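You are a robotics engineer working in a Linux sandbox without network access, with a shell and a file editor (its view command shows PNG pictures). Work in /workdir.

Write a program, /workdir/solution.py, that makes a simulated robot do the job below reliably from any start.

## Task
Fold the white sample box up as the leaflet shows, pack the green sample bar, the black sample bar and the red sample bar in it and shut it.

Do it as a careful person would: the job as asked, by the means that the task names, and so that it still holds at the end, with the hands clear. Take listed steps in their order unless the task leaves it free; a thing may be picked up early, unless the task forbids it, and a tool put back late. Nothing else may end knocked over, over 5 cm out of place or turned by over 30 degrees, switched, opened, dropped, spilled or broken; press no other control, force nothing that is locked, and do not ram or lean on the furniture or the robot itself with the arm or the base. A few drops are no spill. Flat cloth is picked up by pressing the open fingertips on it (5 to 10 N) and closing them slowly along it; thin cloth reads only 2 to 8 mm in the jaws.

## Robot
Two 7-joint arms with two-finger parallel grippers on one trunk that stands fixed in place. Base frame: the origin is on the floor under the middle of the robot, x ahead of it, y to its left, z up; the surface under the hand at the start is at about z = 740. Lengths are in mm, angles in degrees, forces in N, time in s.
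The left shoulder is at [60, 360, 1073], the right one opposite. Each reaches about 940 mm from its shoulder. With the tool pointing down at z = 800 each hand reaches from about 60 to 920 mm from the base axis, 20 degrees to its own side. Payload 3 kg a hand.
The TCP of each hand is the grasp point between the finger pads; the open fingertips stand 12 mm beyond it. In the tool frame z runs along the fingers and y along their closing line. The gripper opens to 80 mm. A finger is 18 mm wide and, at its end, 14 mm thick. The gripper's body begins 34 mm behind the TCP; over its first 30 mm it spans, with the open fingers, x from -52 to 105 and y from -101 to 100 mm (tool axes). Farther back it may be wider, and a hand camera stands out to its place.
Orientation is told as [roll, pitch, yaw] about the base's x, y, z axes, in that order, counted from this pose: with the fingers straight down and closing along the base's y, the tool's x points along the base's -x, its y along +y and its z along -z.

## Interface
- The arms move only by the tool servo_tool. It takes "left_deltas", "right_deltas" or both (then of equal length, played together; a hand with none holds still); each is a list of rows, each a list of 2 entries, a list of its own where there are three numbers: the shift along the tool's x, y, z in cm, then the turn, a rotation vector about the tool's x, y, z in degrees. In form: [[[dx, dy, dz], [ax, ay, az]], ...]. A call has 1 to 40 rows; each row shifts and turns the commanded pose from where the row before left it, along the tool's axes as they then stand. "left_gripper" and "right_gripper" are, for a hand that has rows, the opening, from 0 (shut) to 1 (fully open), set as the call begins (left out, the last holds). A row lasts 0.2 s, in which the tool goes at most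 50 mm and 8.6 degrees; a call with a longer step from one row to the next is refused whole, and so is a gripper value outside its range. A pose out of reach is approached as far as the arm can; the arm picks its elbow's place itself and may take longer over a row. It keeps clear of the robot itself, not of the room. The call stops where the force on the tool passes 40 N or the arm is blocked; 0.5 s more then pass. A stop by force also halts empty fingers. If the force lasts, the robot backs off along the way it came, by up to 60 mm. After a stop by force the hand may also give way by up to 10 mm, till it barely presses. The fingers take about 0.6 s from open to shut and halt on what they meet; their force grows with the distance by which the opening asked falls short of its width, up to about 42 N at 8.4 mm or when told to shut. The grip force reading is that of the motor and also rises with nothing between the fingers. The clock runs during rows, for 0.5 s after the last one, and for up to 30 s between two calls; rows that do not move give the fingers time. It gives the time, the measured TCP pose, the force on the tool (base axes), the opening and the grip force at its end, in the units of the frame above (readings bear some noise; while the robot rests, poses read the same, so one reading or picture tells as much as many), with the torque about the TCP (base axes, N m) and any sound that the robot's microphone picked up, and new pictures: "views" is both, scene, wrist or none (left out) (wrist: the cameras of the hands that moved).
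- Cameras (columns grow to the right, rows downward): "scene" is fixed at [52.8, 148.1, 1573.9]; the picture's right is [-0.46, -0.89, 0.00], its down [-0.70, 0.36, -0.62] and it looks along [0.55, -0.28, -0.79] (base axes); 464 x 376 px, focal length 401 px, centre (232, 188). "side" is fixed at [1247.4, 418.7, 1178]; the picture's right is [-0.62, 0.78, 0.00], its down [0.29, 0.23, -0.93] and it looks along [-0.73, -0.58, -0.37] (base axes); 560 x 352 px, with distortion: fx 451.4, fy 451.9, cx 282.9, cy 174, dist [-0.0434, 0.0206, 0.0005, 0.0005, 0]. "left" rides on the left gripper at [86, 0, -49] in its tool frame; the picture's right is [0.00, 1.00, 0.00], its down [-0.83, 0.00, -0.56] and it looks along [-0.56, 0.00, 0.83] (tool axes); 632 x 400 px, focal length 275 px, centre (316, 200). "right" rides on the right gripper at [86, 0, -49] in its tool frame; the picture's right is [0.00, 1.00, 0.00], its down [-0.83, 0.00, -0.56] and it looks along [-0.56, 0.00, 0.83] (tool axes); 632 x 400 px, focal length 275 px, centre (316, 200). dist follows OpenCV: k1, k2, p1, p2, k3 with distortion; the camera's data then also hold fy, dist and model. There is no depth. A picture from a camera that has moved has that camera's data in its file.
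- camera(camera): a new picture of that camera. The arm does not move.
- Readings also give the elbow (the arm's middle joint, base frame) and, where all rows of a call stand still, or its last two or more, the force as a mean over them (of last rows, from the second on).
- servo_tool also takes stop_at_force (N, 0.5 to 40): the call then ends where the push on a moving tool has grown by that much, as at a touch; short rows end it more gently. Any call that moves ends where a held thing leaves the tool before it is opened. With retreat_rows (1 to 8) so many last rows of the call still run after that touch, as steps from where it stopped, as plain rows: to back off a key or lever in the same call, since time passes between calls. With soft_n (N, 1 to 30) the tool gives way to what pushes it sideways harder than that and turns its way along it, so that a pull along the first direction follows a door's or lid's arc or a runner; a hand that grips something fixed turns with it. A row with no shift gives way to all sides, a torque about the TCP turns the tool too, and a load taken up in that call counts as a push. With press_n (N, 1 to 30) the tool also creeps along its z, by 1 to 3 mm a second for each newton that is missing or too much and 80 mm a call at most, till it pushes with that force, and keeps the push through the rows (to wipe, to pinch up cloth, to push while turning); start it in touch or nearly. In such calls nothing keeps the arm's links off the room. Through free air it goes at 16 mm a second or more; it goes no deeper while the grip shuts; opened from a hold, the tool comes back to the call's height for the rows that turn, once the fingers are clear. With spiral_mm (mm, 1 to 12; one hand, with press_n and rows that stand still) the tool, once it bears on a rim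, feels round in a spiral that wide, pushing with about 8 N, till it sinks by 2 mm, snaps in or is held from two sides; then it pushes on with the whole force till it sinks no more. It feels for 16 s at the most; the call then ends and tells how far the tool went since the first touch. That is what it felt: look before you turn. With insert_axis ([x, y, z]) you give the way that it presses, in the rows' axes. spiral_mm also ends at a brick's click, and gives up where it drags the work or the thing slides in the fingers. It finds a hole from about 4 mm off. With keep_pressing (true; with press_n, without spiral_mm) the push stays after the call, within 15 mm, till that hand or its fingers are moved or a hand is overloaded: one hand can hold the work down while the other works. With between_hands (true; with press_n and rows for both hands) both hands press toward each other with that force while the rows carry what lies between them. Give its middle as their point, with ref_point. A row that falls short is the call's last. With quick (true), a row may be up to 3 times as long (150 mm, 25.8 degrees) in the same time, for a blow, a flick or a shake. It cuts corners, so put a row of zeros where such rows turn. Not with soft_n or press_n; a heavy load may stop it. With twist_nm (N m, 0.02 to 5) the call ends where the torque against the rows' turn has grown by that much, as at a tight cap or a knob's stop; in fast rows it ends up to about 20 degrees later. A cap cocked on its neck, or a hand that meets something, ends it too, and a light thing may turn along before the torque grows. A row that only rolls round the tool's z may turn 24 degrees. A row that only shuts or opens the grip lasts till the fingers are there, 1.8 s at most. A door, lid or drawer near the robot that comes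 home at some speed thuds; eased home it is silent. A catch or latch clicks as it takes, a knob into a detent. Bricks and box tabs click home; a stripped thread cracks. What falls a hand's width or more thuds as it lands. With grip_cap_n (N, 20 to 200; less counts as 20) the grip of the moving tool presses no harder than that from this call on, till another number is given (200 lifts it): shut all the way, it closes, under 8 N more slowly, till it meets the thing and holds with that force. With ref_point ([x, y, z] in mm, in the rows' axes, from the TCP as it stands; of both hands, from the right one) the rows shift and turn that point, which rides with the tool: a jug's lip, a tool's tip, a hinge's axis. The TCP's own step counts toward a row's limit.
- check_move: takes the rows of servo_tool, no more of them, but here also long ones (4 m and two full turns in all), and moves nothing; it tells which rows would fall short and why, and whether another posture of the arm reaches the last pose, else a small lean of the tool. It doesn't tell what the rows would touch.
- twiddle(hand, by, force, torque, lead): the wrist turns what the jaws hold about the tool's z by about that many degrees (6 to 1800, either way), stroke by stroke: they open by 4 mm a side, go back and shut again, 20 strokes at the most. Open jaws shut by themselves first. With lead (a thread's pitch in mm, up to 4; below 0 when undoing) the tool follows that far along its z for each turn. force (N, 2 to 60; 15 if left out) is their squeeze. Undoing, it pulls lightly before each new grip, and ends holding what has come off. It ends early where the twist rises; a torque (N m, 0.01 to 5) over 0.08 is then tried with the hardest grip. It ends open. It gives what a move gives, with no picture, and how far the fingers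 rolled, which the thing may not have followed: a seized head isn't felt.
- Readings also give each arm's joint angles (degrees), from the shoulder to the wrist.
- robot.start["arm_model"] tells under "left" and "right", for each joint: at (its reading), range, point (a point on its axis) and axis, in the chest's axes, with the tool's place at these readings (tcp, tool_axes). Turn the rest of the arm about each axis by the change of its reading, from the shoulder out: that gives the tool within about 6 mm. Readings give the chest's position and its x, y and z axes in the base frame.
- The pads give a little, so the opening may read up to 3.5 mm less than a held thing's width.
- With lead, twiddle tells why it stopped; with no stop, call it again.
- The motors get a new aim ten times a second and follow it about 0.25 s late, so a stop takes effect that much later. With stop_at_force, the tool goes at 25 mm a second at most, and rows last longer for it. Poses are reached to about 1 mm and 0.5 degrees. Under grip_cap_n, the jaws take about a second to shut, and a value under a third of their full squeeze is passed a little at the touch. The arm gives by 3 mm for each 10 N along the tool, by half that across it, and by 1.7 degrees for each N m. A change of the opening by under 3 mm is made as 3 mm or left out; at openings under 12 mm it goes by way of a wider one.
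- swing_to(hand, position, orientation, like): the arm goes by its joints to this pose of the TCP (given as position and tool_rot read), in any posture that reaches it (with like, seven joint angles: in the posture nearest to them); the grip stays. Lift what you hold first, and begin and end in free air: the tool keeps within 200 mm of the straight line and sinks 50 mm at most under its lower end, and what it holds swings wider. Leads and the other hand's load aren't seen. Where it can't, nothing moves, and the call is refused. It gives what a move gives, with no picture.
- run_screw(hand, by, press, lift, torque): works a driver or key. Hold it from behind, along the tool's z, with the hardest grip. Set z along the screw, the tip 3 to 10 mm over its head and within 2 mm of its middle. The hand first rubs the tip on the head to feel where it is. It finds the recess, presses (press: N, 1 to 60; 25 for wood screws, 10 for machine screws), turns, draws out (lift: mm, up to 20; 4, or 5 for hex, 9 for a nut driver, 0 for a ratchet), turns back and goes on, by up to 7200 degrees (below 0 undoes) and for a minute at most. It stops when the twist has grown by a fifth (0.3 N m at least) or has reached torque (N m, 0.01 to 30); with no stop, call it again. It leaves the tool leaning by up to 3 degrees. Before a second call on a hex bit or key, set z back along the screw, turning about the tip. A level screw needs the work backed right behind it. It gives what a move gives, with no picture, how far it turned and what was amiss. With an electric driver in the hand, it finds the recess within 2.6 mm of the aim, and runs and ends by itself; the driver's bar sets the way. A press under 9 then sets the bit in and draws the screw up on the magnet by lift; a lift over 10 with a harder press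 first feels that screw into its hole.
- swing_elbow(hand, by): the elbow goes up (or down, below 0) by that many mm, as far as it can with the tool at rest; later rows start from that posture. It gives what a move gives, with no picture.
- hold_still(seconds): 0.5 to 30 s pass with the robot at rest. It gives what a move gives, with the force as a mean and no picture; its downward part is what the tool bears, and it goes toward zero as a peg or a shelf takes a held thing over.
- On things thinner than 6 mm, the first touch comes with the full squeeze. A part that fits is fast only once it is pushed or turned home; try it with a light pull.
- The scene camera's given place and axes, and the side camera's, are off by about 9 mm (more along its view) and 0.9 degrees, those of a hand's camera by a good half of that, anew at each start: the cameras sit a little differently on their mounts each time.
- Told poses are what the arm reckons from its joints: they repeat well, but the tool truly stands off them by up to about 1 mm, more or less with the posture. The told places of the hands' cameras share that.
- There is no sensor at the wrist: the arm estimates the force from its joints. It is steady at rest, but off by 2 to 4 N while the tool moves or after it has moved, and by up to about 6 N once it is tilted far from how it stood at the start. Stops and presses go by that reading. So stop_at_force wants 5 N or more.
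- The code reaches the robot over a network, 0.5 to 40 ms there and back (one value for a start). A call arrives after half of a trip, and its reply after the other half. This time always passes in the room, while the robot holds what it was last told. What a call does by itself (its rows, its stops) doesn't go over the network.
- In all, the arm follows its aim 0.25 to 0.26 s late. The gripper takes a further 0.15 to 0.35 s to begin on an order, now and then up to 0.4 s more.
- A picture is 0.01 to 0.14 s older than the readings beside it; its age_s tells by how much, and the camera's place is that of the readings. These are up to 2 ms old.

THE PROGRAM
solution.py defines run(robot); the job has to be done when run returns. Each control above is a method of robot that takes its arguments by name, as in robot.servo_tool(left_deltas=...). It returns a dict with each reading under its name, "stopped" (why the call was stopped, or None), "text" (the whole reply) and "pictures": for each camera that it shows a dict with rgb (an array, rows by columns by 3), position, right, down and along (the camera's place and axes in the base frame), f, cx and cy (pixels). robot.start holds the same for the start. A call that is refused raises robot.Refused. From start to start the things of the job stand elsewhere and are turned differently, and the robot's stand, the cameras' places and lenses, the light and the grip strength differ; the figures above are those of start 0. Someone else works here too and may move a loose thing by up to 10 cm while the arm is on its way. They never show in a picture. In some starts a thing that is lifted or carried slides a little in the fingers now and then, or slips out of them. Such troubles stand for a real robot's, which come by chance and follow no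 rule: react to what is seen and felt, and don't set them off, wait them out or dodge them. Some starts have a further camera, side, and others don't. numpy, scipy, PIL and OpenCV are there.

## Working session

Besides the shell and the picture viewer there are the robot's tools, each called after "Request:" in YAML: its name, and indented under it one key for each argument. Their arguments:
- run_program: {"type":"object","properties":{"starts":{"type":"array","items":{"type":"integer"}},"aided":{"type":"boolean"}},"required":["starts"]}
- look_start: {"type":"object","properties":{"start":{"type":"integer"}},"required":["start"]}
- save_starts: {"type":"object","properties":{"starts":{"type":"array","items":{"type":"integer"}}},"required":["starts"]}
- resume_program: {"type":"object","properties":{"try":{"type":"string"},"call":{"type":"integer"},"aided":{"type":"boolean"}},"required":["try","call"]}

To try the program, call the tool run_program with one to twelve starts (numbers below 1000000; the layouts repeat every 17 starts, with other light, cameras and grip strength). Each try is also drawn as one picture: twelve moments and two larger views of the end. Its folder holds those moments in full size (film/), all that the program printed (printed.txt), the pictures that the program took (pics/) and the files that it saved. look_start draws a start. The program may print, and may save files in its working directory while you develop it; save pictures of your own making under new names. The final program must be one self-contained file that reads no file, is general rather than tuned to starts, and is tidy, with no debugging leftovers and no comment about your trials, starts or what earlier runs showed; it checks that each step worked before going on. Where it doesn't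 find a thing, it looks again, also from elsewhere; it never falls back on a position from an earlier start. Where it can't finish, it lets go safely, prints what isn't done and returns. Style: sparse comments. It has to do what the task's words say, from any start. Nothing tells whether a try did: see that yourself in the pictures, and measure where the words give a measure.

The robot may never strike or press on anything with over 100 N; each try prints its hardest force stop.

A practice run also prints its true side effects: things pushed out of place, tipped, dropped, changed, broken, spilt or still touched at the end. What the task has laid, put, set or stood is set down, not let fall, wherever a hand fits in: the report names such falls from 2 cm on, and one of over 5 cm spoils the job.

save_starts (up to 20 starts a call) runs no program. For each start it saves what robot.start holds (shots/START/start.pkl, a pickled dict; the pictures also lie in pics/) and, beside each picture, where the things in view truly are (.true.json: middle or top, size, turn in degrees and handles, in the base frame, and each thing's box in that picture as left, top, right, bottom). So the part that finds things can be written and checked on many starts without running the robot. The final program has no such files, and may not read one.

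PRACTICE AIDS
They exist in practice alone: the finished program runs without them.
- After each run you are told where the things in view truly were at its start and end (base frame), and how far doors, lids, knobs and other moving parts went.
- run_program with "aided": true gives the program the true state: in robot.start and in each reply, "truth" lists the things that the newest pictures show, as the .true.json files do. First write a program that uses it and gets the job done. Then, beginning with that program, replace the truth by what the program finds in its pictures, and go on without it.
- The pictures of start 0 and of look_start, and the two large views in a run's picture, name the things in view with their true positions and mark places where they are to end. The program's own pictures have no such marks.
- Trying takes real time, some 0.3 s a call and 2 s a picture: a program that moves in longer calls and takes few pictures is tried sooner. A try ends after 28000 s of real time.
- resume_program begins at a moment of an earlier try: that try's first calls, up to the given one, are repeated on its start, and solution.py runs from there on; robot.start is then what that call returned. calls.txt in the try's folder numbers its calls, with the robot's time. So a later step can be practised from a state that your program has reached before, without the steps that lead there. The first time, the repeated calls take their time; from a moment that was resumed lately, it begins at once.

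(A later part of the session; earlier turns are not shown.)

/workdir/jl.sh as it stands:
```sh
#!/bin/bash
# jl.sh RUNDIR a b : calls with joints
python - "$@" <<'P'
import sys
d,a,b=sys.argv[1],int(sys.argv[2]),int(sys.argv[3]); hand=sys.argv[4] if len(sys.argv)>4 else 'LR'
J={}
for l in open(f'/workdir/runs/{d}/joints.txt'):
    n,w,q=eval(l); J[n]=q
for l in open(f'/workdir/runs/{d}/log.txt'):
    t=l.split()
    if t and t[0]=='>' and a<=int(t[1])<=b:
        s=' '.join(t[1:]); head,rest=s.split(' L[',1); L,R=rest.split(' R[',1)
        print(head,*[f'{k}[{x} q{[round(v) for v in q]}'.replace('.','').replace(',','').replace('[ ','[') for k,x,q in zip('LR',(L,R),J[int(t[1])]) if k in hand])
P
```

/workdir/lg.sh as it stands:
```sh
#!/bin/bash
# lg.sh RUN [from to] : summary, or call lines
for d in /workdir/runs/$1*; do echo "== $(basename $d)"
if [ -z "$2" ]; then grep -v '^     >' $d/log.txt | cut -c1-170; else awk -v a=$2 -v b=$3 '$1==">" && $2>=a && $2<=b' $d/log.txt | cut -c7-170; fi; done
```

```bash
cd /workdir && cat src/b_eyes.py
```

```text
def mirrored(half):
    return half + [(u, -v) for u, v in half[::-1]]


def strip(u0, u1, v):
    return mirrored([(u0, v), (u1, v)])


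# Each panel of the flat blank: parent, a point on its crease, the way it extends, its outline.
PANELS = {
    'base': (None, None, None, strip(-BASE_U, BASE_U, BASE_V)),
    'front': ('base', (BASE_U, 0), 0, strip(BASE_U, 120, 96.5)),
    'top': ('front', (120, 0), 0, strip(120, 126.5, 94)),
    'inner': ('top', (126.5, 0), 0, mirrored([(126.5, 94), (168, 91.5)])),
    'back': ('base', (-BASE_U, 0), 180, strip(-BASE_U, -120, 96.5)),
    'lid': ('back', (-120, 0), 180, strip(-120, -262.5, LID_V)),
    'flap': ('lid', (-262.5, 0), 180, mirrored([(-262.5, 88.5), (-299, 77)])),
}
for _s in HANDS:
    for _part, _parent, _crease, _heading, _shape in (
            (('side', _s), 'base', (0, BASE_V), 90, [(-74, 96.5), (74, 96.5), (74, 140), (-74, 140)]),
            (('ear', _s, 1), ('side', _s), (74, 0), 0, [(74, 99), (129.5, 99), (129.5, 128.5), (109, 138.5), (74, 138.5)]),
            (('ear', _s, -1), ('side', _s), (-74, 0), 180, [(-74, 99), (-124.5, 99), (-124.5, 128.5), (-104, 138.5), (-74, 138.5)]),
            (('wing', _s), 'lid', (0, LID_V), 90,
             [(-124, 92), (-130, 104), (-142, 115.5), (-163, 127.5), (-244, 128), (-259, 92)])):
        PANELS[_part] = (_parent, (_crease[0], _s * _crease[1]), _s * _heading, [(u, _s * v) for u, v in _shape])
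HINGES = [part for part in PANELS if part != 'base']
SWING = {'side': 115, 'ear': 125, 'front': 100, 'top': 110, 'inner': 115, 'back': 95, 'lid': 100, 'flap': 125, 'wing': 100}


def soft(x, zero, one):
    return np.clip((x - zero) / (one - zero), 0, 1)


def grid(xs, ys):
    return np.array([(x, y) for x in xs for y in ys], float)


def around(value, span, step):
    return np.arange(value - span, value + span + step / 2, step)


def slab(outline, height):
    """The lower and the upper face of a flat piece, with six corners each."""
    outline = list(outline) + [outline[-1]] * (6 - len(outline))
    return np.array([[(u, v, z) for u, v in outline] for z in (0, height)], float)


def rim(slabs, is_cut, spacing):
    """Points along the outlines of slabs: rows of slab, corner, share of the way to the next, cut or creased."""
    rows = []
    for k, (face, _) in enumerate(slabs):
        for i in range(6):
            ends = face[[i, (i + 1) % 6], :2]
            n = int(np.linalg.norm(ends[1] - ends[0]) / spacing)
            rows += [(k, i, (j + 0.5) / n, is_cut(k, ends)) for j in range(n)]
    return [np.array(column) for column in zip(*rows)]


def is_cut_edge(k, ends):
    part = list(PANELS)[k]
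    creases = [PANELS[hinge][1:3] for hinge in HINGES if part in (hinge, PANELS[hinge][0])]
    return not any(np.abs((ends - point) @ cs(heading)).max() < 1 for point, heading in creases)


BLANK = np.array([slab(panel[3], CARD) for panel in PANELS.values()])
BLANK_RIM = rim(BLANK, is_cut_edge, 5)
BRICK = slab(strip(-BAR[0] / 2, BAR[0] / 2, BAR[1] / 2), BAR[2])[:, :4].reshape(8, 3)
HALO = (BRICK - 9 * UP) * (1 + 10 / BAR) + 9 * UP
PAGE = slab([(-211, 0), (211, 0), (211, -302), (-211, -302)], 1)[None]
PAGE_RIM = rim(PAGE, lambda k, ends: True, 6)
LEAFLET = PAGE @ rx(-60).T + 3 * UP


def folded(angle):
    """The blank's panels in the box frame, folded by these hinge angles."""
    placed = {'base': (np.eye(3), np.zeros(3))}
    for part in HINGES:
        parent, crease, heading, _ = PANELS[part]
        turn, point = rz(heading) @ ry(-angle[part]) @ rz(-heading), vec(*crease, CARD / 2)
        axes, origin = placed[parent]
        placed[part] = axes @ turn, origin + axes @ (point - turn @ point)
    return np.array([flat @ axes.T + origin for flat, (axes, origin) in zip(BLANK, placed.values())])


def differ(angle, other):
    change = {part: angle[part] - other[part] for part in HINGES}
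    change['inner'] += change.pop('top')  # the wall top is too narrow to be read by itself
    return max(map(abs, change.values()))


class Camera:
    def __init__(self):
        self.mount = np.zeros(6)  # shift and turn from its told place
        self.wood = vec(-0.16, -0.33, -0.57)  # log colour of the wood against white card
        self.white = np.log(vec(190, 190, 190))


class Picture:
    """One view of a hand camera, with its colours taken relative to the table's wood."""

    ROWS = 268  # the fingers show below this row

    def __init__(self, shot, camera):
        self.camera = camera
        self.position = np.array(shot['position'], float)
        self.axes = np.stack([shot['right'], shot['down'], shot['along']], 1)
        self.lens = vec(shot['f'], shot.get('fy', shot['f'])), vec(shot['cx'], shot['cy']) - 0.5
        self.dist = shot.get('dist')
        self.settle()
        log = np.log(np.asarray(shot['rgb'])[:self.ROWS].astype(np.float32) + 4)
        warm, mid = log[..., 0] - log[..., 2], log[..., 1] - log[..., 2]
        wood = (warm > 0.25) & (mid > 0.35 * warm) & (mid < 0.8 * warm) & (log[..., 0] > 4.2)
        if wood.sum() > 3000:
            camera.white = np.median(log[wood], 0) - camera.wood
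        self.colour = cv2.GaussianBlur(log - camera.white.astype(np.float32), (0, 0), 0.8)
        red, green, blue = np.moveaxis(self.colour, -1, 0)
        self.light, self.warm, self.green = (red + green + blue) / 3, red - blue, green - (red + blue) / 2
        self.tones = np.dstack([self.light, -2.5 * self.warm])
        self.wood = (soft(self.warm, 0.15, 0.3) * soft(self.warm, 0.75, 0.6) * soft(self.green, -0.07, -0.02)
                     * soft(self.green, 0.16, 0.1) * soft(self.light, -1.4, -1.1))
        grey = soft(np.abs(self.warm) + np.abs(self.green), 0.3, 0.17)
        self.card = (grey * (soft(self.light, -0.6, -0.3) - 0.3 * soft(self.light, -0.9, -1.3))
                     - (1 - grey) * (0.3 + 0.7 * soft(self.light, -0.95, -0.6)))
        self.glare = grey * soft(self.light, -0.9, -0.6)
        self.marble = {'green': soft(self.green, 0.13, 0.22) * soft(np.abs(self.warm + 0.2), 0.45, 0.3),
                       'black': soft(np.abs(self.green), 0.16, 0.1) * soft(self.light, -0.55, -0.75) * soft(self.light + 5 * self.warm, -0.85, -1.2),
                       'red': soft(self.green, -0.09, -0.18) * soft(self.warm, 0.15, 0.3)}

    def settle(self):
        """Applies the camera's offset on its mount."""
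        self.eye = self.position + self.axes @ self.camera.mount[:3]
        self.eye_axes = self.axes @ about(self.camera.mount[3:])

    def project(self, points):
        local = (points - self.eye) @ self.eye_axes
        xy = local[..., :2] / np.maximum(local[..., 2:], 20)
        if self.dist is not None:
            k1, k2, _, _, k3 = self.dist
            r2 = np.minimum((xy ** 2).sum(-1, keepdims=True), 2.5)
            xy = xy * (1 + r2 * (k1 + r2 * (k2 + r2 * k3)))
        return xy * self.lens[0] + self.lens[1]

    def sees(self, pixels, margin=0):
        return ((pixels >= margin) & (pixels <= np.array(self.light.shape[::-1]) - 1 - margin)).all(-1)

    def pick(self, image, pixels):
        """Nearest pixel values; 0 outside the picture."""
        index = np.clip(np.rint(pixels), 0, np.array(image.shape[1::-1]) - 1).astype(int)
        return image[index[..., 1], index[..., 0]] * self.sees(pixels)

    def cover(self, solids):
        """The mask of the pixels that these convex solids cover."""
        mask = np.zeros(self.light.shape, np.uint8)
        for pixels in self.project(np.asarray(solids)):
            cv2.fillConvexPoly(mask, cv2.convexHull(np.rint(pixels.reshape(-1, 2) * 8).astype(np.int32)), 1, shift=3)
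        return mask > 0

    def sharpness(self, solid):
        """How much of a convex solid's outline lies on an edge."""
        hull = cv2.convexHull(self.project(solid).astype(np.float32))[:, 0]
        sides = np.roll(hull, -1, 0) - hull
        lengths = np.linalg.norm(sides, axis=1)
        points = hull[:, None] + sides[:, None] * np.linspace(0.05, 0.95, 12)[:, None]
        normal = (sides @ [[0, -2], [2, 0]] / lengths[:, None])[:, None]
        inner, outer = (cv2.remap(self.colour, (points + d).astype(np.float32), None, cv2.INTER_LINEAR,
                                  borderMode=cv2.BORDER_REPLICATE) for d in (-normal, normal))
        return np.average(soft(np.linalg.norm(inner - outer, axis=-1), 0.2, 0.7).mean(1), weights=lengths)


class Edges:
    """The points on the outlines of card faces at which a picture should show an edge."""

    def __init__(self, picture, slabs, rim):
        owner, corner, t, cut = rim
        across = slabs[:, 1, 0] - slabs[:, 0, 0]
        upper = ((picture.eye - slabs[:, 0, 0]) * across).sum(1) > 0
        faces = slabs[np.arange(len(slabs)), upper.astype(int)]
        facing = across * np.where(upper, 1, -1)[:, None] / np.linalg.norm(across, axis=1, keepdims=True)
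        sides = np.roll(faces, -1, 1) - faces
        outward = np.cross(sides, facing[:, None])
        outward *= np.sign(((faces - faces.mean(1, keepdims=True)) * outward).sum(-1, keepdims=True))
        outward /= np.linalg.norm(outward, axis=-1, keepdims=True) + 1e-9
        points = faces[owner, corner] + sides[owner, corner] * t[:, None]
        pixels = picture.project(points)
        along = picture.project(points + 0.01 * sides[owner, corner]) - pixels
        normal = along @ [[0, -1], [1, 0]] / (np.linalg.norm(along, axis=1, keepdims=True) + 1e-9)
        normal *= np.sign(((picture.project(points + outward[owner, corner]) - pixels) * normal).sum(1, keepdims=True))

        # Where each line of sight crosses each face's plane, and how far inside its outline.
        rays = points - picture.eye
        slope = rays @ facing.T
        depth = ((faces[:, 0] - picture.eye) * facing).sum(1) / np.where(np.abs(slope) < 1e-6, 1e-6, slope)
        beyond = (((picture.eye - faces) * outward).sum(-1)
                  + depth[..., None] * (rays @ outward.reshape(-1, 3).T).reshape(len(rays), -1, 6))
        inside = np.where(outward.any(-1), beyond, -np.inf).max(-1) < np.where(cut, 2.5, -1)[:, None]
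        inside[np.arange(len(owner)), owner] = False
        hidden = (inside & (depth > 0) & (depth < 0.996)).any(1)
        backed = picture.pick(picture.cover(faces), pixels + 2.5 * normal)
        brown = cut & ((rays * outward[owner, corner]).sum(1) < -0.45 * np.linalg.norm(rays, axis=1))
        shown = ~hidden & picture.sees(pixels, 3)

        # A cut edge shows as a brown strip; with card behind it, its far side is an edge too.
        near, far = np.flatnonzero(shown & (brown | ~backed)), np.flatnonzero(shown & brown & backed)
        keep = np.r_[near, far]
        self.picture, self.normal, self.cut = picture, np.r_[normal[near], -normal[far]], cut[keep]
        self.at = owner[keep], np.r_[upper[owner[near]], ~upper[owner[far]]].astype(int), corner[keep], t[keep, None]

    def pixels(self, slabs):
        owner, face, corner, t = self.at
        return self.picture.project(slabs[owner, face, corner] * (1 - t) + slabs[owner, face, (corner + 1) % 6] * t)

    def contrast(self, slabs, reach):
        """How much lighter or greyer it is inside than outside, at whole pixel offsets up to `reach`."""
        at = self.pixels(slabs)[:, None] + self.normal[:, None] * np.arange(-reach - 1, reach + 2)[:, None]
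        if not len(at):
            return np.zeros((0, 2 * reach + 1))
        tones = cv2.remap(self.picture.tones, at.astype(np.float32), None, cv2.INTER_LINEAR, borderMode=cv2.BORDER_REPLICATE)
        return np.linalg.norm(np.maximum(tones[:, :-2] - tones[:, 2:], 0), axis=-1)

    def match(self, slabs, reach):
        """Where the picture has its edge near each point, and how far that can be trusted."""
        contrast = self.contrast(slabs, reach + 1)
        offsets = np.arange(-reach, reach + 1)
        peak = (contrast[:, 1:-1] >= contrast[:, :-2]) & (contrast[:, 1:-1] >= contrast[:, 2:])
        strength = peak * np.minimum(contrast[:, 1:-1], 0.6)
        best = np.argmax(strength * (1 - 0.5 * np.abs(offsets) / reach), 1)
        rows = np.arange(len(best))
        low, mid, high = (contrast[rows, best + k] for k in range(3))
        offset = offsets[best] + np.clip(0.5 * (high - low) / np.maximum(2 * mid - low - high, 1e-3), -0.5, 0.5)
        trust = soft(strength[rows, best], 0.1, 0.45) * np.where(self.cut, 1, 0.5)
        return self.pixels(slabs) + self.normal * offset[:, None], trust


def refine(pictures, model, rim, values, spread, reaches):
    """Fits a model's outlines to the pictures' edges.

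    `model` turns values into slabs; `spread` is how far each value is expected to be off.
    Returns the values and the share of the outline that lies on an edge.
    """
    values = expected = np.array(values, float)
    for reach in reaches:
        slabs = model(values)
        found = [(edges, *edges.match(slabs, reach)) for edges in (Edges(picture, slabs, rim) for picture in pictures)]
        trust = np.concatenate([weight for _, _, weight in found])
        if len(trust) < 20:
            return values, 0.0

        def misses(values):
            slabs = model(values)
            return np.concatenate([((edges.pixels(slabs) - target) * edges.normal).sum(1) for edges, target, _ in found])

        def residuals(x):
            miss, scale = misses(expected + spread * x), 0.25 * reach + 0.2
            return np.r_[trust * scale * np.sign(miss) * np.sqrt(np.log1p((miss / scale) ** 2)), 0.5 * x]

        values = expected + spread * least_squares(residuals, (values - expected) / spread, max_nfev=12, ftol=1e-4).x
    return values, np.mean((np.abs(misses(values)) < 1.3) & (trust > 0.1))


def search(pictures, terms, places, yaws):
    """Scores frames on a grid; `terms` pair points of the frame with a map of each picture.

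    Returns the frames at the best places, best first.
    """
    if not len(places):
        return []
    places = np.c_[places, np.zeros(len(places))]
    scores = np.zeros((len(yaws), len(places)))
    for points, of in terms:
        maps = [cv2.GaussianBlur(of(picture).astype(np.float32), (0, 0), 1.2) for picture in pictures]
        for i, yaw in enumerate(yaws):
            world = Frame(0, 0, yaw).world(points) + places[:, None]
            scores[i] += sum(picture.pick(image, picture.project(world)).mean(1) for picture, image in zip(pictures, maps))
    best, left = [], scores.max(0)
    while len(best) < 4 and np.isfinite(left).any():
        k = left.argmax()
        best.append(Frame(*places[k, :2], yaws[scores[:, k].argmax()]))
        left[np.linalg.norm(places - places[k], axis=1) < 35] = -np.inf
    return best


def climb(score, values, steps, shrinks):
    """Raises a score by changing one value at a time, in ever smaller steps."""
    values, best = np.array(values, float), score(values)
    for step in [np.diag(steps) / 2 ** k for k in range(shrinks)]:
        for _ in range(12):
            before = best
            for change in [*step, *-step]:
                better = score(values + change)
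                if better > best:
                    values, best = values + change, better
            if best == before:
                break
    return values, best


class BoxFit:
    """Fits the box's place and hinge angles to a pair of pictures."""

    def __init__(self, pictures, bars, expected):
        self.pictures, self.expected = pictures, expected
        bricks = np.reshape([bar.world(BRICK) for bar in bars], (-1, 8, 3))
        self.bases = [np.where(picture.cover(bricks), -picture.card, picture.card) for picture in pictures]

    def area(self, slabs):
        """How well the colours agree: card where the box is, but for the bars that lie in view on its base."""
        total = 0
        for picture, base in zip(self.pictures, self.bases):
            others = picture.cover(slabs[1:])
            total += picture.card[others].sum() + base[picture.cover(slabs[:1]) & ~others].sum()
        return total

    def score(self, box, angle):
        slabs = box.world(folded(angle))
        contrast = np.vstack([Edges(picture, slabs, BLANK_RIM).contrast(slabs, 1) for picture in self.pictures])
        lines = soft((contrast * (0.8, 1, 0.8)).max(1), 0.05, 0.35) - 0.4
        surprise = sum(min(abs(angle[part] - self.expected[part]) / 25, 1) for part in HINGES)
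        return self.area(slabs) / 60 + lines.sum() - 12 * surprise

    def place(self, box, angle):
        slabs = folded(angle)
        values, _ = climb(lambda p: self.area(Frame(*p).world(slabs)), (*box.xy, box.yaw), (8, 8, 3), 3)
        frames = [self.settle(frame, angle, [], (5, 3))[0] for frame in (box, Frame(*values))]
        return max(frames, key=lambda frame: self.score(frame, angle))

    def settle(self, box, angle, parts, reaches):
        def angles(values):
            return {**angle, **dict(zip(parts, values[3:]))}

        values, share = refine(self.pictures, lambda p: Frame(*p[:3]).world(folded(angles(p))), BLANK_RIM,
                               [*box.xy, box.yaw] + [angle[part] for part in parts], np.r_[9, 9, 3, [2.5] * len(parts)], reaches)
        return Frame(*values[:3]), angles(values), share

    def swing(self, box, angle, part):
        def turned(values):
            return max(({**angle, part: a} for a in values), key=lambda other: self.score(box, other))

        most = SWING[part if isinstance(part, str) else part[0]]
        coarse = turned([angle[part], *range(0, most + 1, 5)])[part]
        return turned(np.clip(around(coarse, 3, 1.5), 0, most))

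    def fit(self, box, angle, parts):
        box = self.place(box, angle)
        for _ in range(2):
            start = angle
            for part in parts:
                angle = self.swing(box, angle, part)
            if differ(angle, start) < 10:
                break
            box = self.place(box, angle)
        box, angle, share = self.settle(box, angle, parts, (3, 2))
        return self.score(box, angle), share, box, angle


class Bar(Frame):
    """The frame of a bar's underside; xy is under its middle, and z is 0 when it lies on the table."""

    def __init__(self, x, y, yaw, z=0.0, roll=0.0, pitch=0.0):
        super().__init__(x, y, yaw, z)
        self.values = vec(x, y, yaw, z, roll, pitch)
        self.axes = self.axes @ ry(pitch) @ rx(roll)
        self.origin = self.origin + BAR[2] / 2 * (UP - self.axes[:, 2])
        self.level = z < 9 and max(abs(roll), abs(pitch)) < 8


class BarFit:
    """Fits a bar of one colour to the pictures in which it lies in full view."""

    def __init__(self, pictures, name, guess):
        self.views = [(picture, np.dstack([picture.marble[name], picture.wood, picture.glare]).astype(np.float32))
                      for picture in pictures if picture.sees(picture.project(guess.world(BRICK[4:])), -2).all()]

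    def cues(self, bar):
        """The shares of its colour, of wood and of glare on the bar's top and round it, and its outline's sharpness."""
        rows = []
        for picture, maps in self.views:
            top, body, halo = (picture.cover([bar.world(solid)]) for solid in (BRICK[4:], BRICK, HALO))
            rows.append([*cv2.mean(maps, top.view(np.uint8))[:3], *cv2.mean(maps, (halo & ~body).view(np.uint8))[:3],
                         picture.sharpness(bar.world(BRICK))])
        return np.mean(rows, 0)

    def fit(self, guess, steps):
        free = np.flatnonzero(steps)

        def bar(values):
            full = guess.values.copy()
            full[free] = values
            return Bar(*full)

        def score(values):
            return self.cues(bar(values)) @ (1, -1, 0, -0.6, 0.6, 0, 0.6) - np.abs(bar(values).values[4:]).max() // 50

        values, best = climb(score, guess.values[free], np.take(steps, free), 4)
        return best, bar(values)

    def best(self, guess):
        """The fitted bar and a rating from 0 to 1. Its height and tilt need two views."""
        if not self.views:
            return 0, None
        if len(self.views) == 1:
            _, bar = self.fit(guess, (4, 4, 6, 0, 0, 0))
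        else:
            score, bar = self.fit(Bar(*guess.values[:4]), (4, 4, 6, 4, 0, 0))
            if bar.z > 7:
                starts = [Bar(*bar.values[:4], *tilt) for tilt in ((0, 25), (0, -25), (25, 0), (-25, 0))]
                tilted = max((self.fit(start, (4, 4, 6, 4, 8, 8)) for start in starts), key=lambda fit: fit[0])
                bar = tilted[1] if tilted[0] > score + 0.03 else bar
            else:
                _, bar = self.fit(Bar(*bar.values[:3]), (1, 1, 2, 0, 0, 0))
        return self.cues(bar) @ (0.6, -0.6, 0.2, -0.6, 0, 0, 0.4) - 0.1 * (not bar.level), bar


class Eyes:
    def __init__(self, robot):
        self.robot = robot
        self.cameras = {h: Camera() for h in HANDS}

    def picture(self, h):
        return Picture(self.robot.camera(camera=HANDS[h])['pictures'][HANDS[h]], self.cameras[h])

    @staticmethod
    def box_terms(angle):
        faces = folded(angle)[:, 1]
        inside = (0.8 * faces + 0.2 * faces.mean(1, keepdims=True)).reshape(-1, 3)
        ring = np.unique([(*(corner[:2] + d), 0) for corner in faces.reshape(-1, 3)
                          for d in ((18, 0), (-18, 0), (0, 18), (0, -18))], axis=0)
        hulls = [cv2.convexHull(face[:, :2].astype(np.float32)) for face in faces]
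        clear = [max(cv2.pointPolygonTest(hull, tuple(p[:2]), True) for hull in hulls) < -12 for p in ring]
        return [(inside, lambda picture: picture.card), (ring[clear], lambda picture: -picture.card)]

    def find_box(self, pictures, angle, places, yaws):
        terms = self.box_terms(angle)
        box = search(pictures, terms, places, yaws)[0]
        return search(pictures, terms, box.xy + grid(around(0, 24, 6), around(0, 24, 6)), around(box.yaw, 10, 2))[0]

    def calibrate(self, pictures, box):
        """Finds how the cameras sit on their mounts and how they show white, from several views of the flat blank."""
        def model(values):
            self.cameras[1].mount, self.cameras[-1].mount = values[3:9], values[9:]
            for picture in pictures:
                picture.settle()
            return Frame(*values[:3]).world(BLANK)

        values, share = refine(pictures, model, BLANK_RIM, np.r_[box.xy, box.yaw, np.zeros(12)],
                               np.r_[20, 20, 5, [4, 4, 9, 0.5, 0.5, 0.5] * 2], (16, 12, 9, 6, 3, 2))
        model(values)
        if share < 0.7:
            return None
        box = Frame(*values[:3])
        for camera in self.cameras.values():
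            tint = np.median(np.vstack([picture.colour[picture.cover(box.world(BLANK))]
                                        for picture in pictures if picture.camera is camera]), 0)
            camera.wood -= tint - tint.mean()
        return box

    def read_box(self, pictures, box, likely, parts, bars):
        """The box's frame and the angles of these hinges, or None; `likely` lists sets of angles, the expected first."""
        fitter = BoxFit(pictures, bars, likely[0])
        guesses = [angle for k, angle in enumerate(likely) if all(differ(angle, other) > 20 for other in likely[:k])]
        fits = [fitter.fit(box, angle, parts) for angle in guesses]
        if max(share for _, share, _, _ in fits) < 0.7:
            near = box.xy + grid(around(0, 140, 20), around(0, 140, 20))
            fits += [fitter.fit(self.find_box(pictures, angle, near, around(box.yaw, 48, 8)), angle, parts) for angle in guesses]
        _, share, box, angle = max(fits, key=lambda fit: fit[0])
        return (box, angle) if share > 0.6 else None

    @staticmethod
    def table_edge(pictures, point, across, along):
        """The outermost place where the wood ends; a view from outside also shows the table's side."""
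        found = []
        for picture in pictures:
            inner, outer = (picture.project(np.array([[(*point(a + d, b), TABLE) for b in along] for a in across], float))
                            for d in np.array([-1, 1]) * (across[1] - across[0]) * 2)
            step = (picture.pick(picture.wood, inner) - picture.pick(picture.wood, outer)) * picture.sees(inner) * picture.sees(outer)
            score = np.convolve(step.mean(1), np.ones(5) / 5, 'same')
            if score.max() > 0.25:
                found.append(score.argmax())
        return across[int(np.percentile(found, 30))] if found else None

    def table_edges(self, pictures):
        left = self.table_edge(pictures, lambda y, x: (x, y), range(-100, 300, 2), range(300, 850, 10))
        if left is None:
            return None, None
        return left, self.table_edge(pictures, lambda x, y: (x, y), range(400, 100, -2), range(left - 300, left, 10))

    @staticmethod
    def find_leaflets(pictures):
        """The leaflets on either side of the bars; each frame lies under the middle of one's lower edge."""
        leaflets = []
        for end, xs in ((1, range(600, 900, 6)), (-1, range(800, 1100, 6))):
            page = [(x, 9) for x in range(-120, 0, 14)] + [(-7, z) for z in (20, 35, 50, 70, 90)]
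            table = [(x, 10) for x in range(-120, 20, 14)] + [(14, y) for y in (0, -10, -20)]
            terms = [(np.array([(end * x, -0.58 * z, z + 3) for x, z in page]), lambda picture: picture.card),
                     (np.array([(end * x, y, 0) for x, y in table]), lambda picture: -picture.card)]
            corner = search(pictures, terms, grid(xs, range(-560, -150, 6)), range(-20, 21, 4))[0]
            values, share = refine(pictures, lambda p: Frame(*p).world(LEAFLET), PAGE_RIM,
                                   (*corner.world((-211 * end, 0, 0))[:2], corner.yaw), vec(9, 9, 3), (6, 3, 2))
            if share > 0.3:
                leaflets.append(Frame(*values))
        return leaflets

    @staticmethod
    def find_bar(pictures, name, places, known):
        """The bar of this colour, where it was known to be or at one of the places, or None."""
        height = np.full(len(places), TABLE + BAR[2])
        places = places[np.max([p.pick(p.marble[name], p.project(np.c_[places, height])) for p in pictures], 0) > 0.5]
        top = np.c_[grid((-38, -30, -10, 10, 30, 38), (-15, 0, 15)), np.full(18, BAR[2])]
        ring = np.c_[np.r_[grid((-30, 0, 30), (-33, 33)), grid((-56, 56), (-10, 10))], np.full(10, 12)]
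        terms = [(top, lambda p: p.marble[name] - p.wood), (ring, lambda p: -0.6 * p.marble[name])]
        guesses = [Bar(*frame.xy, frame.yaw) for frame in search(pictures, terms, places, range(0, 180, 10))]
        fits = [(0.5, None)] + [BarFit(pictures, name, guess).best(guess) for guess in guesses]
        if known is not None:
            rating, bar = BarFit(pictures, name, known).best(known)
            fits.append((rating + 0.1 * (bar is not None and np.linalg.norm(bar.xy - known.xy) < 8), bar))
        return max(fits, key=lambda fit: fit[0])[1]
```

```bash
cd /workdir && ./lg.sh 057; ./jl.sh 057_start8 120 260 | cut -c1-220 | head -70
```

```text
== 057_start8
128 324s survey 0 (504,59,1) iw=4 s+=77 fe+=81 be+=79 s-=72 fe-=81 be-=79  
   ! 173 stopped in row 4 (left hand): the held thing left the tool; the comman
   ! 177 stopped in row 2 (left hand): the held thing left the tool; the comman
   ! 191 stopped in row 11 (right hand): the arm was blocked; the commanded pos
rolling over the front wall: stopped in row 11 (right hand): the arm was blocked; the commanded pose is now the measured one
208 430s the front wall 1 (508,57,0) fw=51 wt=47 iw=62 s-=79 ERR wt+36 iw-34 cpu75
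   ! 239 stopped in row 4 (left hand): the held thing left the tool; the comman
rolling over the front wall: out of reach
276 529s the front wall 2 (510,57,0) fw=90 wt=74 iw=104 s+=88 fe+=90 s-=88 fe-=90 ERR wt+28 fe+-10 cpu44
302 582s the front wall 3 (508,58,-0) wt=78 iw=101  
NOT DONE rolling over the front wall dev stop
126 view L[-48 135 280] F[2 -1 0] g0 q[29 -18 -5 144 -2 54 -65] R[-52 -135 280] F[2 -1 0] g14 q[23 -8 12 134 2 54 -56]
130 hold_down L[186 25 94] F[1 0 -1] g0 q[28 40 -6 94 5 46 -68] R[-43 -29 105] F[0 -2 -0] g0 fw=0 wt=0 iw=1 box[0 2] q[39 19 2 134 -47 13 35]
132 hold_down L[187 25 94] F[3 -1 -0] g0 q[28 40 -5 94 5 46 -68] R[-43 -4 13] F[1 -2 1] g0 fw=0 wt=0 iw=1 box[0 2] q[52 35 -11 125 -56 5 49]
134 hold_down L[187 25 94] F[3 -1 -0] g0 q[28 40 -5 94 5 46 -68] R[-43 -4 6] F[1 -4 8] g0 fw=0 wt=0 iw=1 box[0 1] q[53 36 -12 124 -56 4 50]
136 hold_down L[187 25 94] F[3 -0 -0] g0 q[28 40 -5 94 5 46 -68] R[-43 -4 5] F[1 -3 13] g0 fw=0 wt=0 iw=1 box[0 1] q[53 37 -12 124 -57 3 50]
138 hold_down L[187 25 94] F[3 -1 -0] g0 q[28 40 -5 94 5 46 -68] R[-43 -4 5] F[-1 -4 20] g0 fw=0 wt=0 iw=1 box[0 1] q[53 37 -12 124 -57 3 50]
140 hold_down L[187 25 94] F[3 -1 -0] g0 q[28 40 -5 94 5 46 -68] R[-43 -4 5] F[-1 -5 22] g0 fw=0 wt=0 iw=1 box[0 2] q[53 37 -12 124 -57 3 50]
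142 lift_edge L[187 25 43] F[-2 0 -0] g0 q[28 46 -5 92 5 42 -68] R[-43 -4 5] F[-0 -4 22] g0 fw=0 wt=0 iw=1 box[0 2] q[53 37 -12 124 -57 3 50]
144 lift_edge L[186 25 4] F[1 1 -1] g0 q[27 50 -4 91 5 39 -68] R[-43 -4 5] F[-1 -5 23] g0 fw=0 wt=0 iw=1 box[0 2] q[53 37 -12 124 -57 3 50]
146 lift_edge L[187 25 1] F[-2 3 5] g0 q[27 51 -4 91 5 39 -68] R[-43 -4 5] F[-0 -4 22] g0 fw=0 wt=0 iw=1 box[0 2] q[53 37 -12 124 -57 3 50]
148 lift_edge L[187 24 1] F[-0 -0 3] g0 q[27 51 -4 91 5 39 -68] R[-43 -3 5] F[0 -4 22] g0 fw=0 wt=0 iw=1 box[0 2] q[53 37 -12 124 -57 3 50]
150 lift_edge L[182 25 1] F[3 1 5] g0 q[27 50 -4 92 5 38 -68] R[-43 -3 5] F[-0 -4 22] g0 fw=0 wt=0 iw=1 box[0 2] q[53 37 -12 124 -57 3 50]
152 lift_edge L[181 25 1] F[7 1 4] g0 q[27 50 -4 93 5 37 -68] R[-43 -3 5] F[-0 -4 22] g0 fw=0 wt=0 iw=1 box[0 2] q[53 37 -12 124 -57 3 50]
154 lift_edge L[180 26 1] F[12 0 3] g0 q[27 50 -4 93 5 37 -68] R[-43 -3 5] F[-1 -4 23] g0 fw=0 wt=0 iw=1 box[0 2] q[53 37 -12 124 -57 3 50]
156 lift_front L[116 26 69] F[4 2 0] g0 q[31 34 -5 110 5 36 -66] R[-45 -3 5] F[-3 -5 23] g0 fw=30 wt=63 iw=12 box[-2 2] q[53 37 -12 124 -57 3 50]
158 lift_front L[118 26 66] F[2 2 1] g38 q[29 36 -4 105 6 43 -68] R[-45 -3 5] F[-3 -5 22] g0 fw=39 wt=72 iw=11 box[-2 2] q[53 37 -12 124 -57 3 50]
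160 lift_front L[60 24 43] F[1 -2 8] g39 q[25 41 1 99 12 63 -71] R[-45 -3 5] F[-2 -4 22] g0 fw=91 wt=74 iw=9 box[-2 2] q[53 37 -12 124 -57 3 50]
162 lift_front L[60 24 47] F[5 -4 -0] g44 q[22 47 2 89 13 77 -71] R[-45 -3 5] F[-3 -4 22] g0 fw=91 wt=62 iw=6 box[-2 2] q[53 37 -12 124 -57 3 50]
164 lift_front L[61 25 48] F[4 -1 0] g44 q[23 47 1 89 14 78 -72] R[-101 -120 110] F[2 -3 -1] g0 fw=89 wt=63 iw=7 box[-3 1] q[51 7 -17 151 -63 5 45]
166 fold_front L[60 25 45] F[0 -0 5] g40 q[26 41 0 99 12 64 -71] R[-101 -120 110] F[1 -4 -0] g0 fw=87 wt=73 iw=11 box[-4 1] q[51 7 -17 152 -62 5 45]
168 fold_front L[61 24 39] F[-2 -2 7] g36 q[28 36 -1 108 11 50 -70] R[-101 -120 110] F[1 -3 -0] g0 fw=85 wt=90 iw=12 box[-3 1] q[51 7 -17 152 -62 5 45]
170 fold_front L[62 24 40] F[-6 4 19] g34 q[32 33 -3 116 8 36 -66] R[-101 -120 110] F[1 -4 -0] g0 fw=85 wt=91 iw=15 box[-2 1] q[51 7 -17 152 -62 5 45]
172 fold_front L[64 24 35] F[-5 1 20] g30 q[34 33 -5 119 6 29 -65] R[-101 -120 110] F[1 -3 -1] g0 fw=88 wt=60 iw=66 box[-1 1] q[51 7 -17 152 -62 5 45]
174 fold_front L[65 25 17] F[-1 -1 2] g26 q[33 35 -4 119 6 26 -65] R[-101 -120 110] F[1 -3 0] g0 fw=88 wt=75 iw=78 box[-1 1] q[51 7 -17 152 -62 5 45]
176 fold_front L[66 24 19] F[-1 -2 -1] g26 q[33 35 -4 119 6 27 -64] R[-100 -120 110] F[1 -3 -0] g0 fw=88 wt=76 iw=76 box[0 0] q[51 7 -17 152 -62 5 45]
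178 fold_front L[66 24 10] F[2 1 2] g26 q[33 36 -4 118 6 26 -65] R[-101 -120 110] F[1 -3 0] g0 fw=88 wt=81 iw=76 box[0 1] q[51 7 -17 152 -62 5 45]
180 fold_front L[65 24 8] F[2 2 1] g26 q[33 36 -4 118 6 26 -65] R[-101 -120 110] F[1 -3 0] g0 fw=88 wt=81 iw=76 box[0 1] q[51 7 -17 152 -62 5 45]
182 fold_front L[67 24 9] F[1 0 -2] g17 q[33 37 -4 118 6 26 -65] R[-101 -120 110] F[1 -3 0] g0 fw=89 wt=77 iw=92 box[-2 1] q[51 7 -17 152 -62 5 45]
184 fold_front L[69 24 8] F[-0 -0 -1] g10 q[30 38 -2 113 7 34 -67] R[-101 -120 110] F[1 -3 -0] g0 fw=90 wt=70 iw=108 box[-4 1] q[51 7 -17 152 -62 5 45]
186 fold_front L[71 24 8] F[-0 -0 -1] g10 q[30 38 -2 113 7 34 -67] R[-101 -120 110] F[1 -3 -0] g0 fw=90 wt=70 iw=108 box[-2 1] q[51 7 -17 152 -62 5 45]
188 fold_front L[73 24 8] F[0 -0 -2] g9 q[33 37 -4 117 5 26 -65] R[-100 -120 110] F[1 -4 -0] g0 fw=90 wt=71 iw=109 box[0 1] q[51 7 -17 151 -64 6 46]
190 seat_tabs L[73 24 7] F[0 -0 -2] g9 q[33 37 -4 117 5 26 -65] R[-100 -120 110] F[1 -4 -0] g0 fw=90 wt=71 iw=109 box[0 1] q[51 7 -17 151 -64 6 46]
192 seat_tabs L[72 22 8] F[1 2 -2] g9 q[33 37 -4 117 5 26 -64] R[25 -110 114] F[0 -1 0] g0 fw=90 wt=71 iw=109 box[-2 -1] q[-35 39 59 135 -14 13 -54]
194 let_go L[72 22 8] F[1 2 -1] g80 q[33 37 -4 117 5 26 -64] R[25 -110 114] F[0 -1 0] g0 fw=58 wt=48 iw=64 box[4 0] q[-35 39 59 135 -14 13 -54]
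196 let_go L[72 22 58] F[1 0 -1] g80 q[33 30 -4 119 4 31 -64] R[25 -110 114] F[0 -1 -0] g0 fw=51 wt=47 iw=62 box[4 0] q[-35 39 59 135 -14 13 -54]
198 let_go L[72 22 104] F[-0 -1 -2] g80 q[33 25 -4 119 3 36 -63] R[25 -110 114] F[0 -1 0] g0 fw=51 wt=47 iw=62 box[4 0] q[-35 39 59 135 -14 13 -54]
200 view L[-48 136 279] F[-1 0 -1] g80 q[30 -18 -6 144 -2 54 -65] R[-52 -134 280] F[1 -0 0] g0 wt=47 iw=62 box[4 0] q[-79 18 117 133 -20 57 -40]
202 straighten L[-48 135 280] F[-1 2 -1] g80 q[30 -18 -6 144 -2 54 -65] R[-51 -135 280] F[-1 -1 0] g0 wt=47 iw=62 box[4 0] q[35 -8 0 134 0 54 -54]
206 view L[52 134 380] F[0 0 -1] g80 q[28 -7 -9 117 -1 69 -70] R[49 -136 380] F[2 -2 -0] g0 fw=51 wt=47 iw=62 box[4 0] q[32 2 -2 108 0 71 -60]
210 hold_down L[76 24 134] F[3 -2 -1] g0 q[25 39 -6 90 27 83 -78] R[-165 -43 105] F[2 -2 1] g0 fw=51 wt=47 iw=62 box[-0 2] q[42 9 10 147 8 19 -45]
212 hold_down L[76 24 135] F[3 -1 -0] g0 q[25 38 -6 90 27 82 -78] R[-166 -18 9] F[1 -2 -0] g0 fw=51 wt=47 iw=62 box[-0 2] q[47 27 7 140 6 7 -43]
214 hold_down L[76 24 135] F[3 -1 -0] g0 q[25 38 -6 90 27 82 -78] R[-166 -18 3] F[-1 -4 10] g0 fw=51 wt=47 iw=62 box[-0 2] q[47 28 7 140 6 7 -43]
216 hold_down L[76 24 135] F[3 -1 -0] g0 q[25 38 -6 90 27 82 -78] R[-166 -18 3] F[-2 -6 18] g0 fw=51 wt=47 iw=62 box[-0 2] q[48 28 6 140 6 7 -43]
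218 right_front L[91 23 99] F[1 -3 -1] g80 q[24 44 -5 85 27 82 -79] R[-166 -18 3] F[-3 -6 18] g0 fw=51 wt=47 iw=62 box[-0 2] q[48 28 6 140 6 7 -43]
220 right_front L[76 23 45] F[3 -2 -1] g80 q[25 48 -5 88 29 76 -81] R[-166 -18 3] F[-2 -6 18] g0 fw=51 wt=47 iw=62 box[-0 2] q[48 28 6 140 6 7 -43]
222 right_front L[50 24 66] F[7 -3 -2] g80 q[24 47 -4 88 29 84 -79] R[-166 -18 3] F[-2 -5 18] g0 fw=86 wt=39 iw=56 box[-0 2] q[48 28 6 140 6 7 -43]
224 right_front L[55 24 62] F[5 -5 -1] g68 q[23 48 -4 86 29 85 -79] R[-166 -18 3] F[-3 -6 18] g0 fw=87 wt=38 iw=56 box[-0 2] q[48 28 6 140 6 7 -43]
226 right_front L[59 24 58] F[5 -5 -0] g56 q[23 49 -4 85 29 85 -79] R[-166 -18 3] F[-3 -6 18] g0 fw=87 wt=38 iw=56 box[-0 2] q[48 28 6 140 6 7 -43]
228 right_front L[63 23 54] F[6 -4 -1] g45 q[23 50 -4 83 29 86 -78] R[-166 -18 3] F[-3 -6 18] g0 fw=88 wt=38 iw=56 box[-0 2] q[48 28 6 140 6 7 -43]
230 right_front L[61 24 48] F[6 -2 -2] g45 q[30 48 -7 86 19 80 -76] R[-166 -18 3] F[-2 -5 18] g0 fw=86 wt=38 iw=56 box[-0 2] q[48 28 6 140 6 7 -43]
232 fold_front L[60 24 45] F[5 -1 -1] g40 q[34 42 -10 97 19 66 -76] R[-166 -18 3] F[-2 -6 18] g0 fw=88 wt=38 iw=58 box[-0 2] q[48 28 6 140 6 7 -43]
234 fold_front L[60 23 40] F[2 0 3] g36 q[37 38 -11 107 18 51 -75] R[-166 -18 3] F[-2 -6 18] g0 fw=90 wt=32 iw=72 box[-0 2] q[48 28 6 140 6 7 -43]
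236 fold_front L[61 23 37] F[1 -0 8] g33 q[41 35 -12 115 16 37 -73] R[-166 -18 3] F[-2 -5 18] g0 fw=90 wt=32 iw=85 box[-0 2] q[48 28 6 140 6 7 -43]
238 fold_front L[64 23 33] F[-1 2 12] g30 q[42 34 -13 118 15 30 -72] R[-166 -18 3] F[-2 -5 18] g0 fw=88 wt=34 iw=96 box[-0 2] q[48 28 6 140 6 7 -43]
240 fold_front L[66 23 28] F[1 -2 0] g26 q[42 35 -12 117 16 30 -72] R[-166 -18 3] F[3 -2 1] g0 fw=88 wt=52 iw=92 box[-0 2] q[47 28 7 140 6 7 -43]
242 fold_front L[66 24 19] F[1 -1 3] g26 q[42 36 -12 117 15 28 -72] R[-165 -18 3] F[-3 -2 19] g0 fw=88 wt=61 iw=92 box[-0 2] q[48 28 6 140 6 7 -43]
244 fold_front L[66 24 8] F[0 -1 1] g26 q[42 38 -12 117 16 27 -72] R[-165 -18 3] F[-3 -1 18] g0 fw=88 wt=64 iw=93 box[1 2] q[48 28 6 140 6 7 -43]
246 fold_front L[70 24 9] F[4 -2 1] g17 q[41 38 -12 116 16 27 -72] R[-165 -18 3] F[-2 -1 18] g0 fw=89 wt=66 iw=103 box[1 2] q[48 28 6 140 6 7 -43]
248 fold_front L[72 24 9] F[8 -0 -1] g11 q[38 39 -10 112 16 35 -73] R[-165 -18 3] F[-3 -1 18] g0 fw=90 wt=70 iw=109 box[1 2] q[48 28 6 140 6 7 -43]
250 fold_front L[73 25 8] F[4 -0 -1] g10 q[38 39 -10 112 16 35 -73] R[-165 -18 3] F[-2 -1 17] g0 fw=90 wt=71 iw=109 box[1 2] q[48 28 6 140 6 7 -43]
252 fold_front L[74 25 8] F[2 0 -0] g9 q[40 38 -11 116 15 27 -72] R[-165 -18 3] F[-2 -1 18] g0 fw=90 wt=75 iw=105 box[1 2] q[48 28 6 140 6 7 -43]
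254 seat_tabs L[74 24 9] F[2 1 -0] g9 q[41 38 -11 116 15 27 -72] R[-165 -18 3] F[-2 -2 18] g0 fw=90 wt=75 iw=106 box[1 2] q[48 28 6 140 6 7 -43]
256 seat_tabs L[74 24 8] F[1 0 -0] g9 q[40 38 -11 116 15 27 -72] R[-165 -20 47] F[2 -2 -1] g0 fw=90 wt=75 iw=106 box[1 2] q[47 21 7 142 6 13 -42]
258 let_go L[74 24 8] F[1 0 -0] g80 q[40 38 -11 116 15 27 -72] R[-165 -20 47] F[2 -2 -0] g0 fw=90 wt=74 iw=104 box[2 2] q[47 21 7 142 6 13 -42]
260 let_go L[74 24 58] F[1 -1 0] g80 q[42 32 -13 117 13 32 -70] R[-165 -20 47] F[2 -2 -0] g0 fw=90 wt=74 iw=104 box[2 2] q[47 21 7 142 6 13 -42]
```

```bash
cd /workdir && ./jl.sh 057_start8 276 310 | cut -c1-220; git status 2>/dev/null | head -3; diff <(sed -n '/def seat_tabs/,/# The lid/p' src_bak53/c_job.py) /dev/null
```

```text
278 fold_front L[73 23 58] F[0 -1 2] g40 q[26 31 3 117 -3 32 -60] R[50 -134 380] F[1 -1 -1] g0 fw=90 wt=74 iw=104 box[1 2] q[32 2 -3 107 0 71 -61]
280 fold_front L[73 23 8] F[0 0 -0] g40 q[27 38 2 115 -2 27 -61] R[50 -135 380] F[0 -1 -0] g0 fw=90 wt=74 iw=104 box[1 2] q[32 2 -3 107 0 71 -61]
282 seat_tabs L[73 23 8] F[-0 0 -0] g9 q[27 38 2 115 -2 27 -61] R[50 -135 380] F[0 -1 -0] g0 fw=90 wt=75 iw=106 box[-0 2] q[32 2 -3 107 0 71 -61]
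284 seat_tabs L[73 24 8] F[1 0 0] g9 q[27 38 2 115 -2 27 -61] R[66 -72 72] F[2 -3 0] g0 fw=90 wt=75 iw=106 box[-0 3] q[23 32 5 116 67 36 -118]
286 seat_tabs L[73 24 8] F[1 1 0] g9 q[27 38 2 115 -2 27 -61] R[65 -71 61] F[2 -3 2] g0 fw=90 wt=75 iw=106 box[-0 3] q[23 34 6 115 68 36 -120]
288 seat_tabs L[74 23 7] F[1 1 10] g11 q[32 37 -4 120 -6 15 -55] R[65 -71 61] F[2 -3 1] g0 fw=91 wt=79 iw=101 box[-1 2] q[23 34 6 115 68 36 -120]
290 seat_tabs L[73 23 7] F[1 0 9] g11 q[32 37 -4 120 -6 15 -55] R[65 -71 55] F[1 -3 1] g0 fw=91 wt=79 iw=101 box[-1 2] heard: click click q[23 35 6 115 69 35 -120]
292 seat_tabs L[73 24 8] F[-1 -0 3] g20 q[34 37 -5 122 -7 13 -54] R[65 -71 55] F[1 -3 1] g0 fw=90 wt=78 iw=101 box[-1 3] q[23 35 6 115 69 35 -120]
294 seat_tabs L[73 23 14] F[1 -0 -0] g71 q[26 37 2 116 -2 28 -61] R[65 -71 55] F[1 -3 0] g0 fw=90 wt=78 iw=101 box[-1 3] q[23 35 6 115 69 35 -120]
296 seat_tabs L[73 24 100] F[2 -0 -1] g71 q[15 26 12 121 8 30 -72] R[65 -71 55] F[1 -3 1] g0 fw=90 wt=78 iw=101 box[-1 3] q[23 35 6 115 69 35 -120]
298 seat_tabs L[73 24 100] F[2 -1 -1] g71 q[15 26 12 121 8 30 -72] R[65 -81 109] F[3 -3 -1] g0 fw=90 wt=78 iw=101 box[-1 3] q[23 27 4 118 64 38 -115]
300 view L[-51 135 280] F[0 -0 -1] g71 q[12 -17 10 143 4 54 -70] R[-49 -136 280] F[1 -1 1] g0 fw=90 wt=78 iw=101 box[-1 3] q[36 -8 -1 133 0 54 -55]
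304 let_go L[-50 133 280] F[0 -1 -0] g80 q[12 -17 10 143 4 54 -70] R[-45 -137 280] F[1 -1 1] g0 fw=90 wt=78 iw=101 box[1 2] q[36 -8 -1 133 0 54 -55]
1,18d0
<     def seat_tabs(self):
<         """Rocks the squeezed double wall till the tabs enter their slots, then presses till they click."""
<         arms, at = self.arms, self.at_front
<         arms.go(1, at(73.5, 12), grip=30, rest=2)
<         if not 7 < arms.grip(1, 0, 6) < 15:
<             raise Blocked('the double wall is not between the fingers')
<         arms.go(1, at(73.5, 6), at(73.5, 5, -8 - 3 * min(self.attempt - 1, 2)), at(73.5, 5), step=2, rest=2)
<         arms.go(1, at(73.5, 10), grip=34, rest=3)
<         arms.go(1, at(73.5, 60), at(62, 90), step=25)
<         arms.grip(1, 0, 3)
<         for v in (0, 40, -65):
<             if arms.clicks < 2:
<                 above = shifted(at(62, 52), self.box.axes @ vec(0, v, 0))
<                 arms.go(1, shifted(above, 10 * UP), above, guard=15)
<                 arms.lean({1: -UP}, 31, 8, 26, lambda: arms.clicks >= 2)
<                 arms.go(1, shifted(above, 10 * UP))
< 
<     # The lid
```

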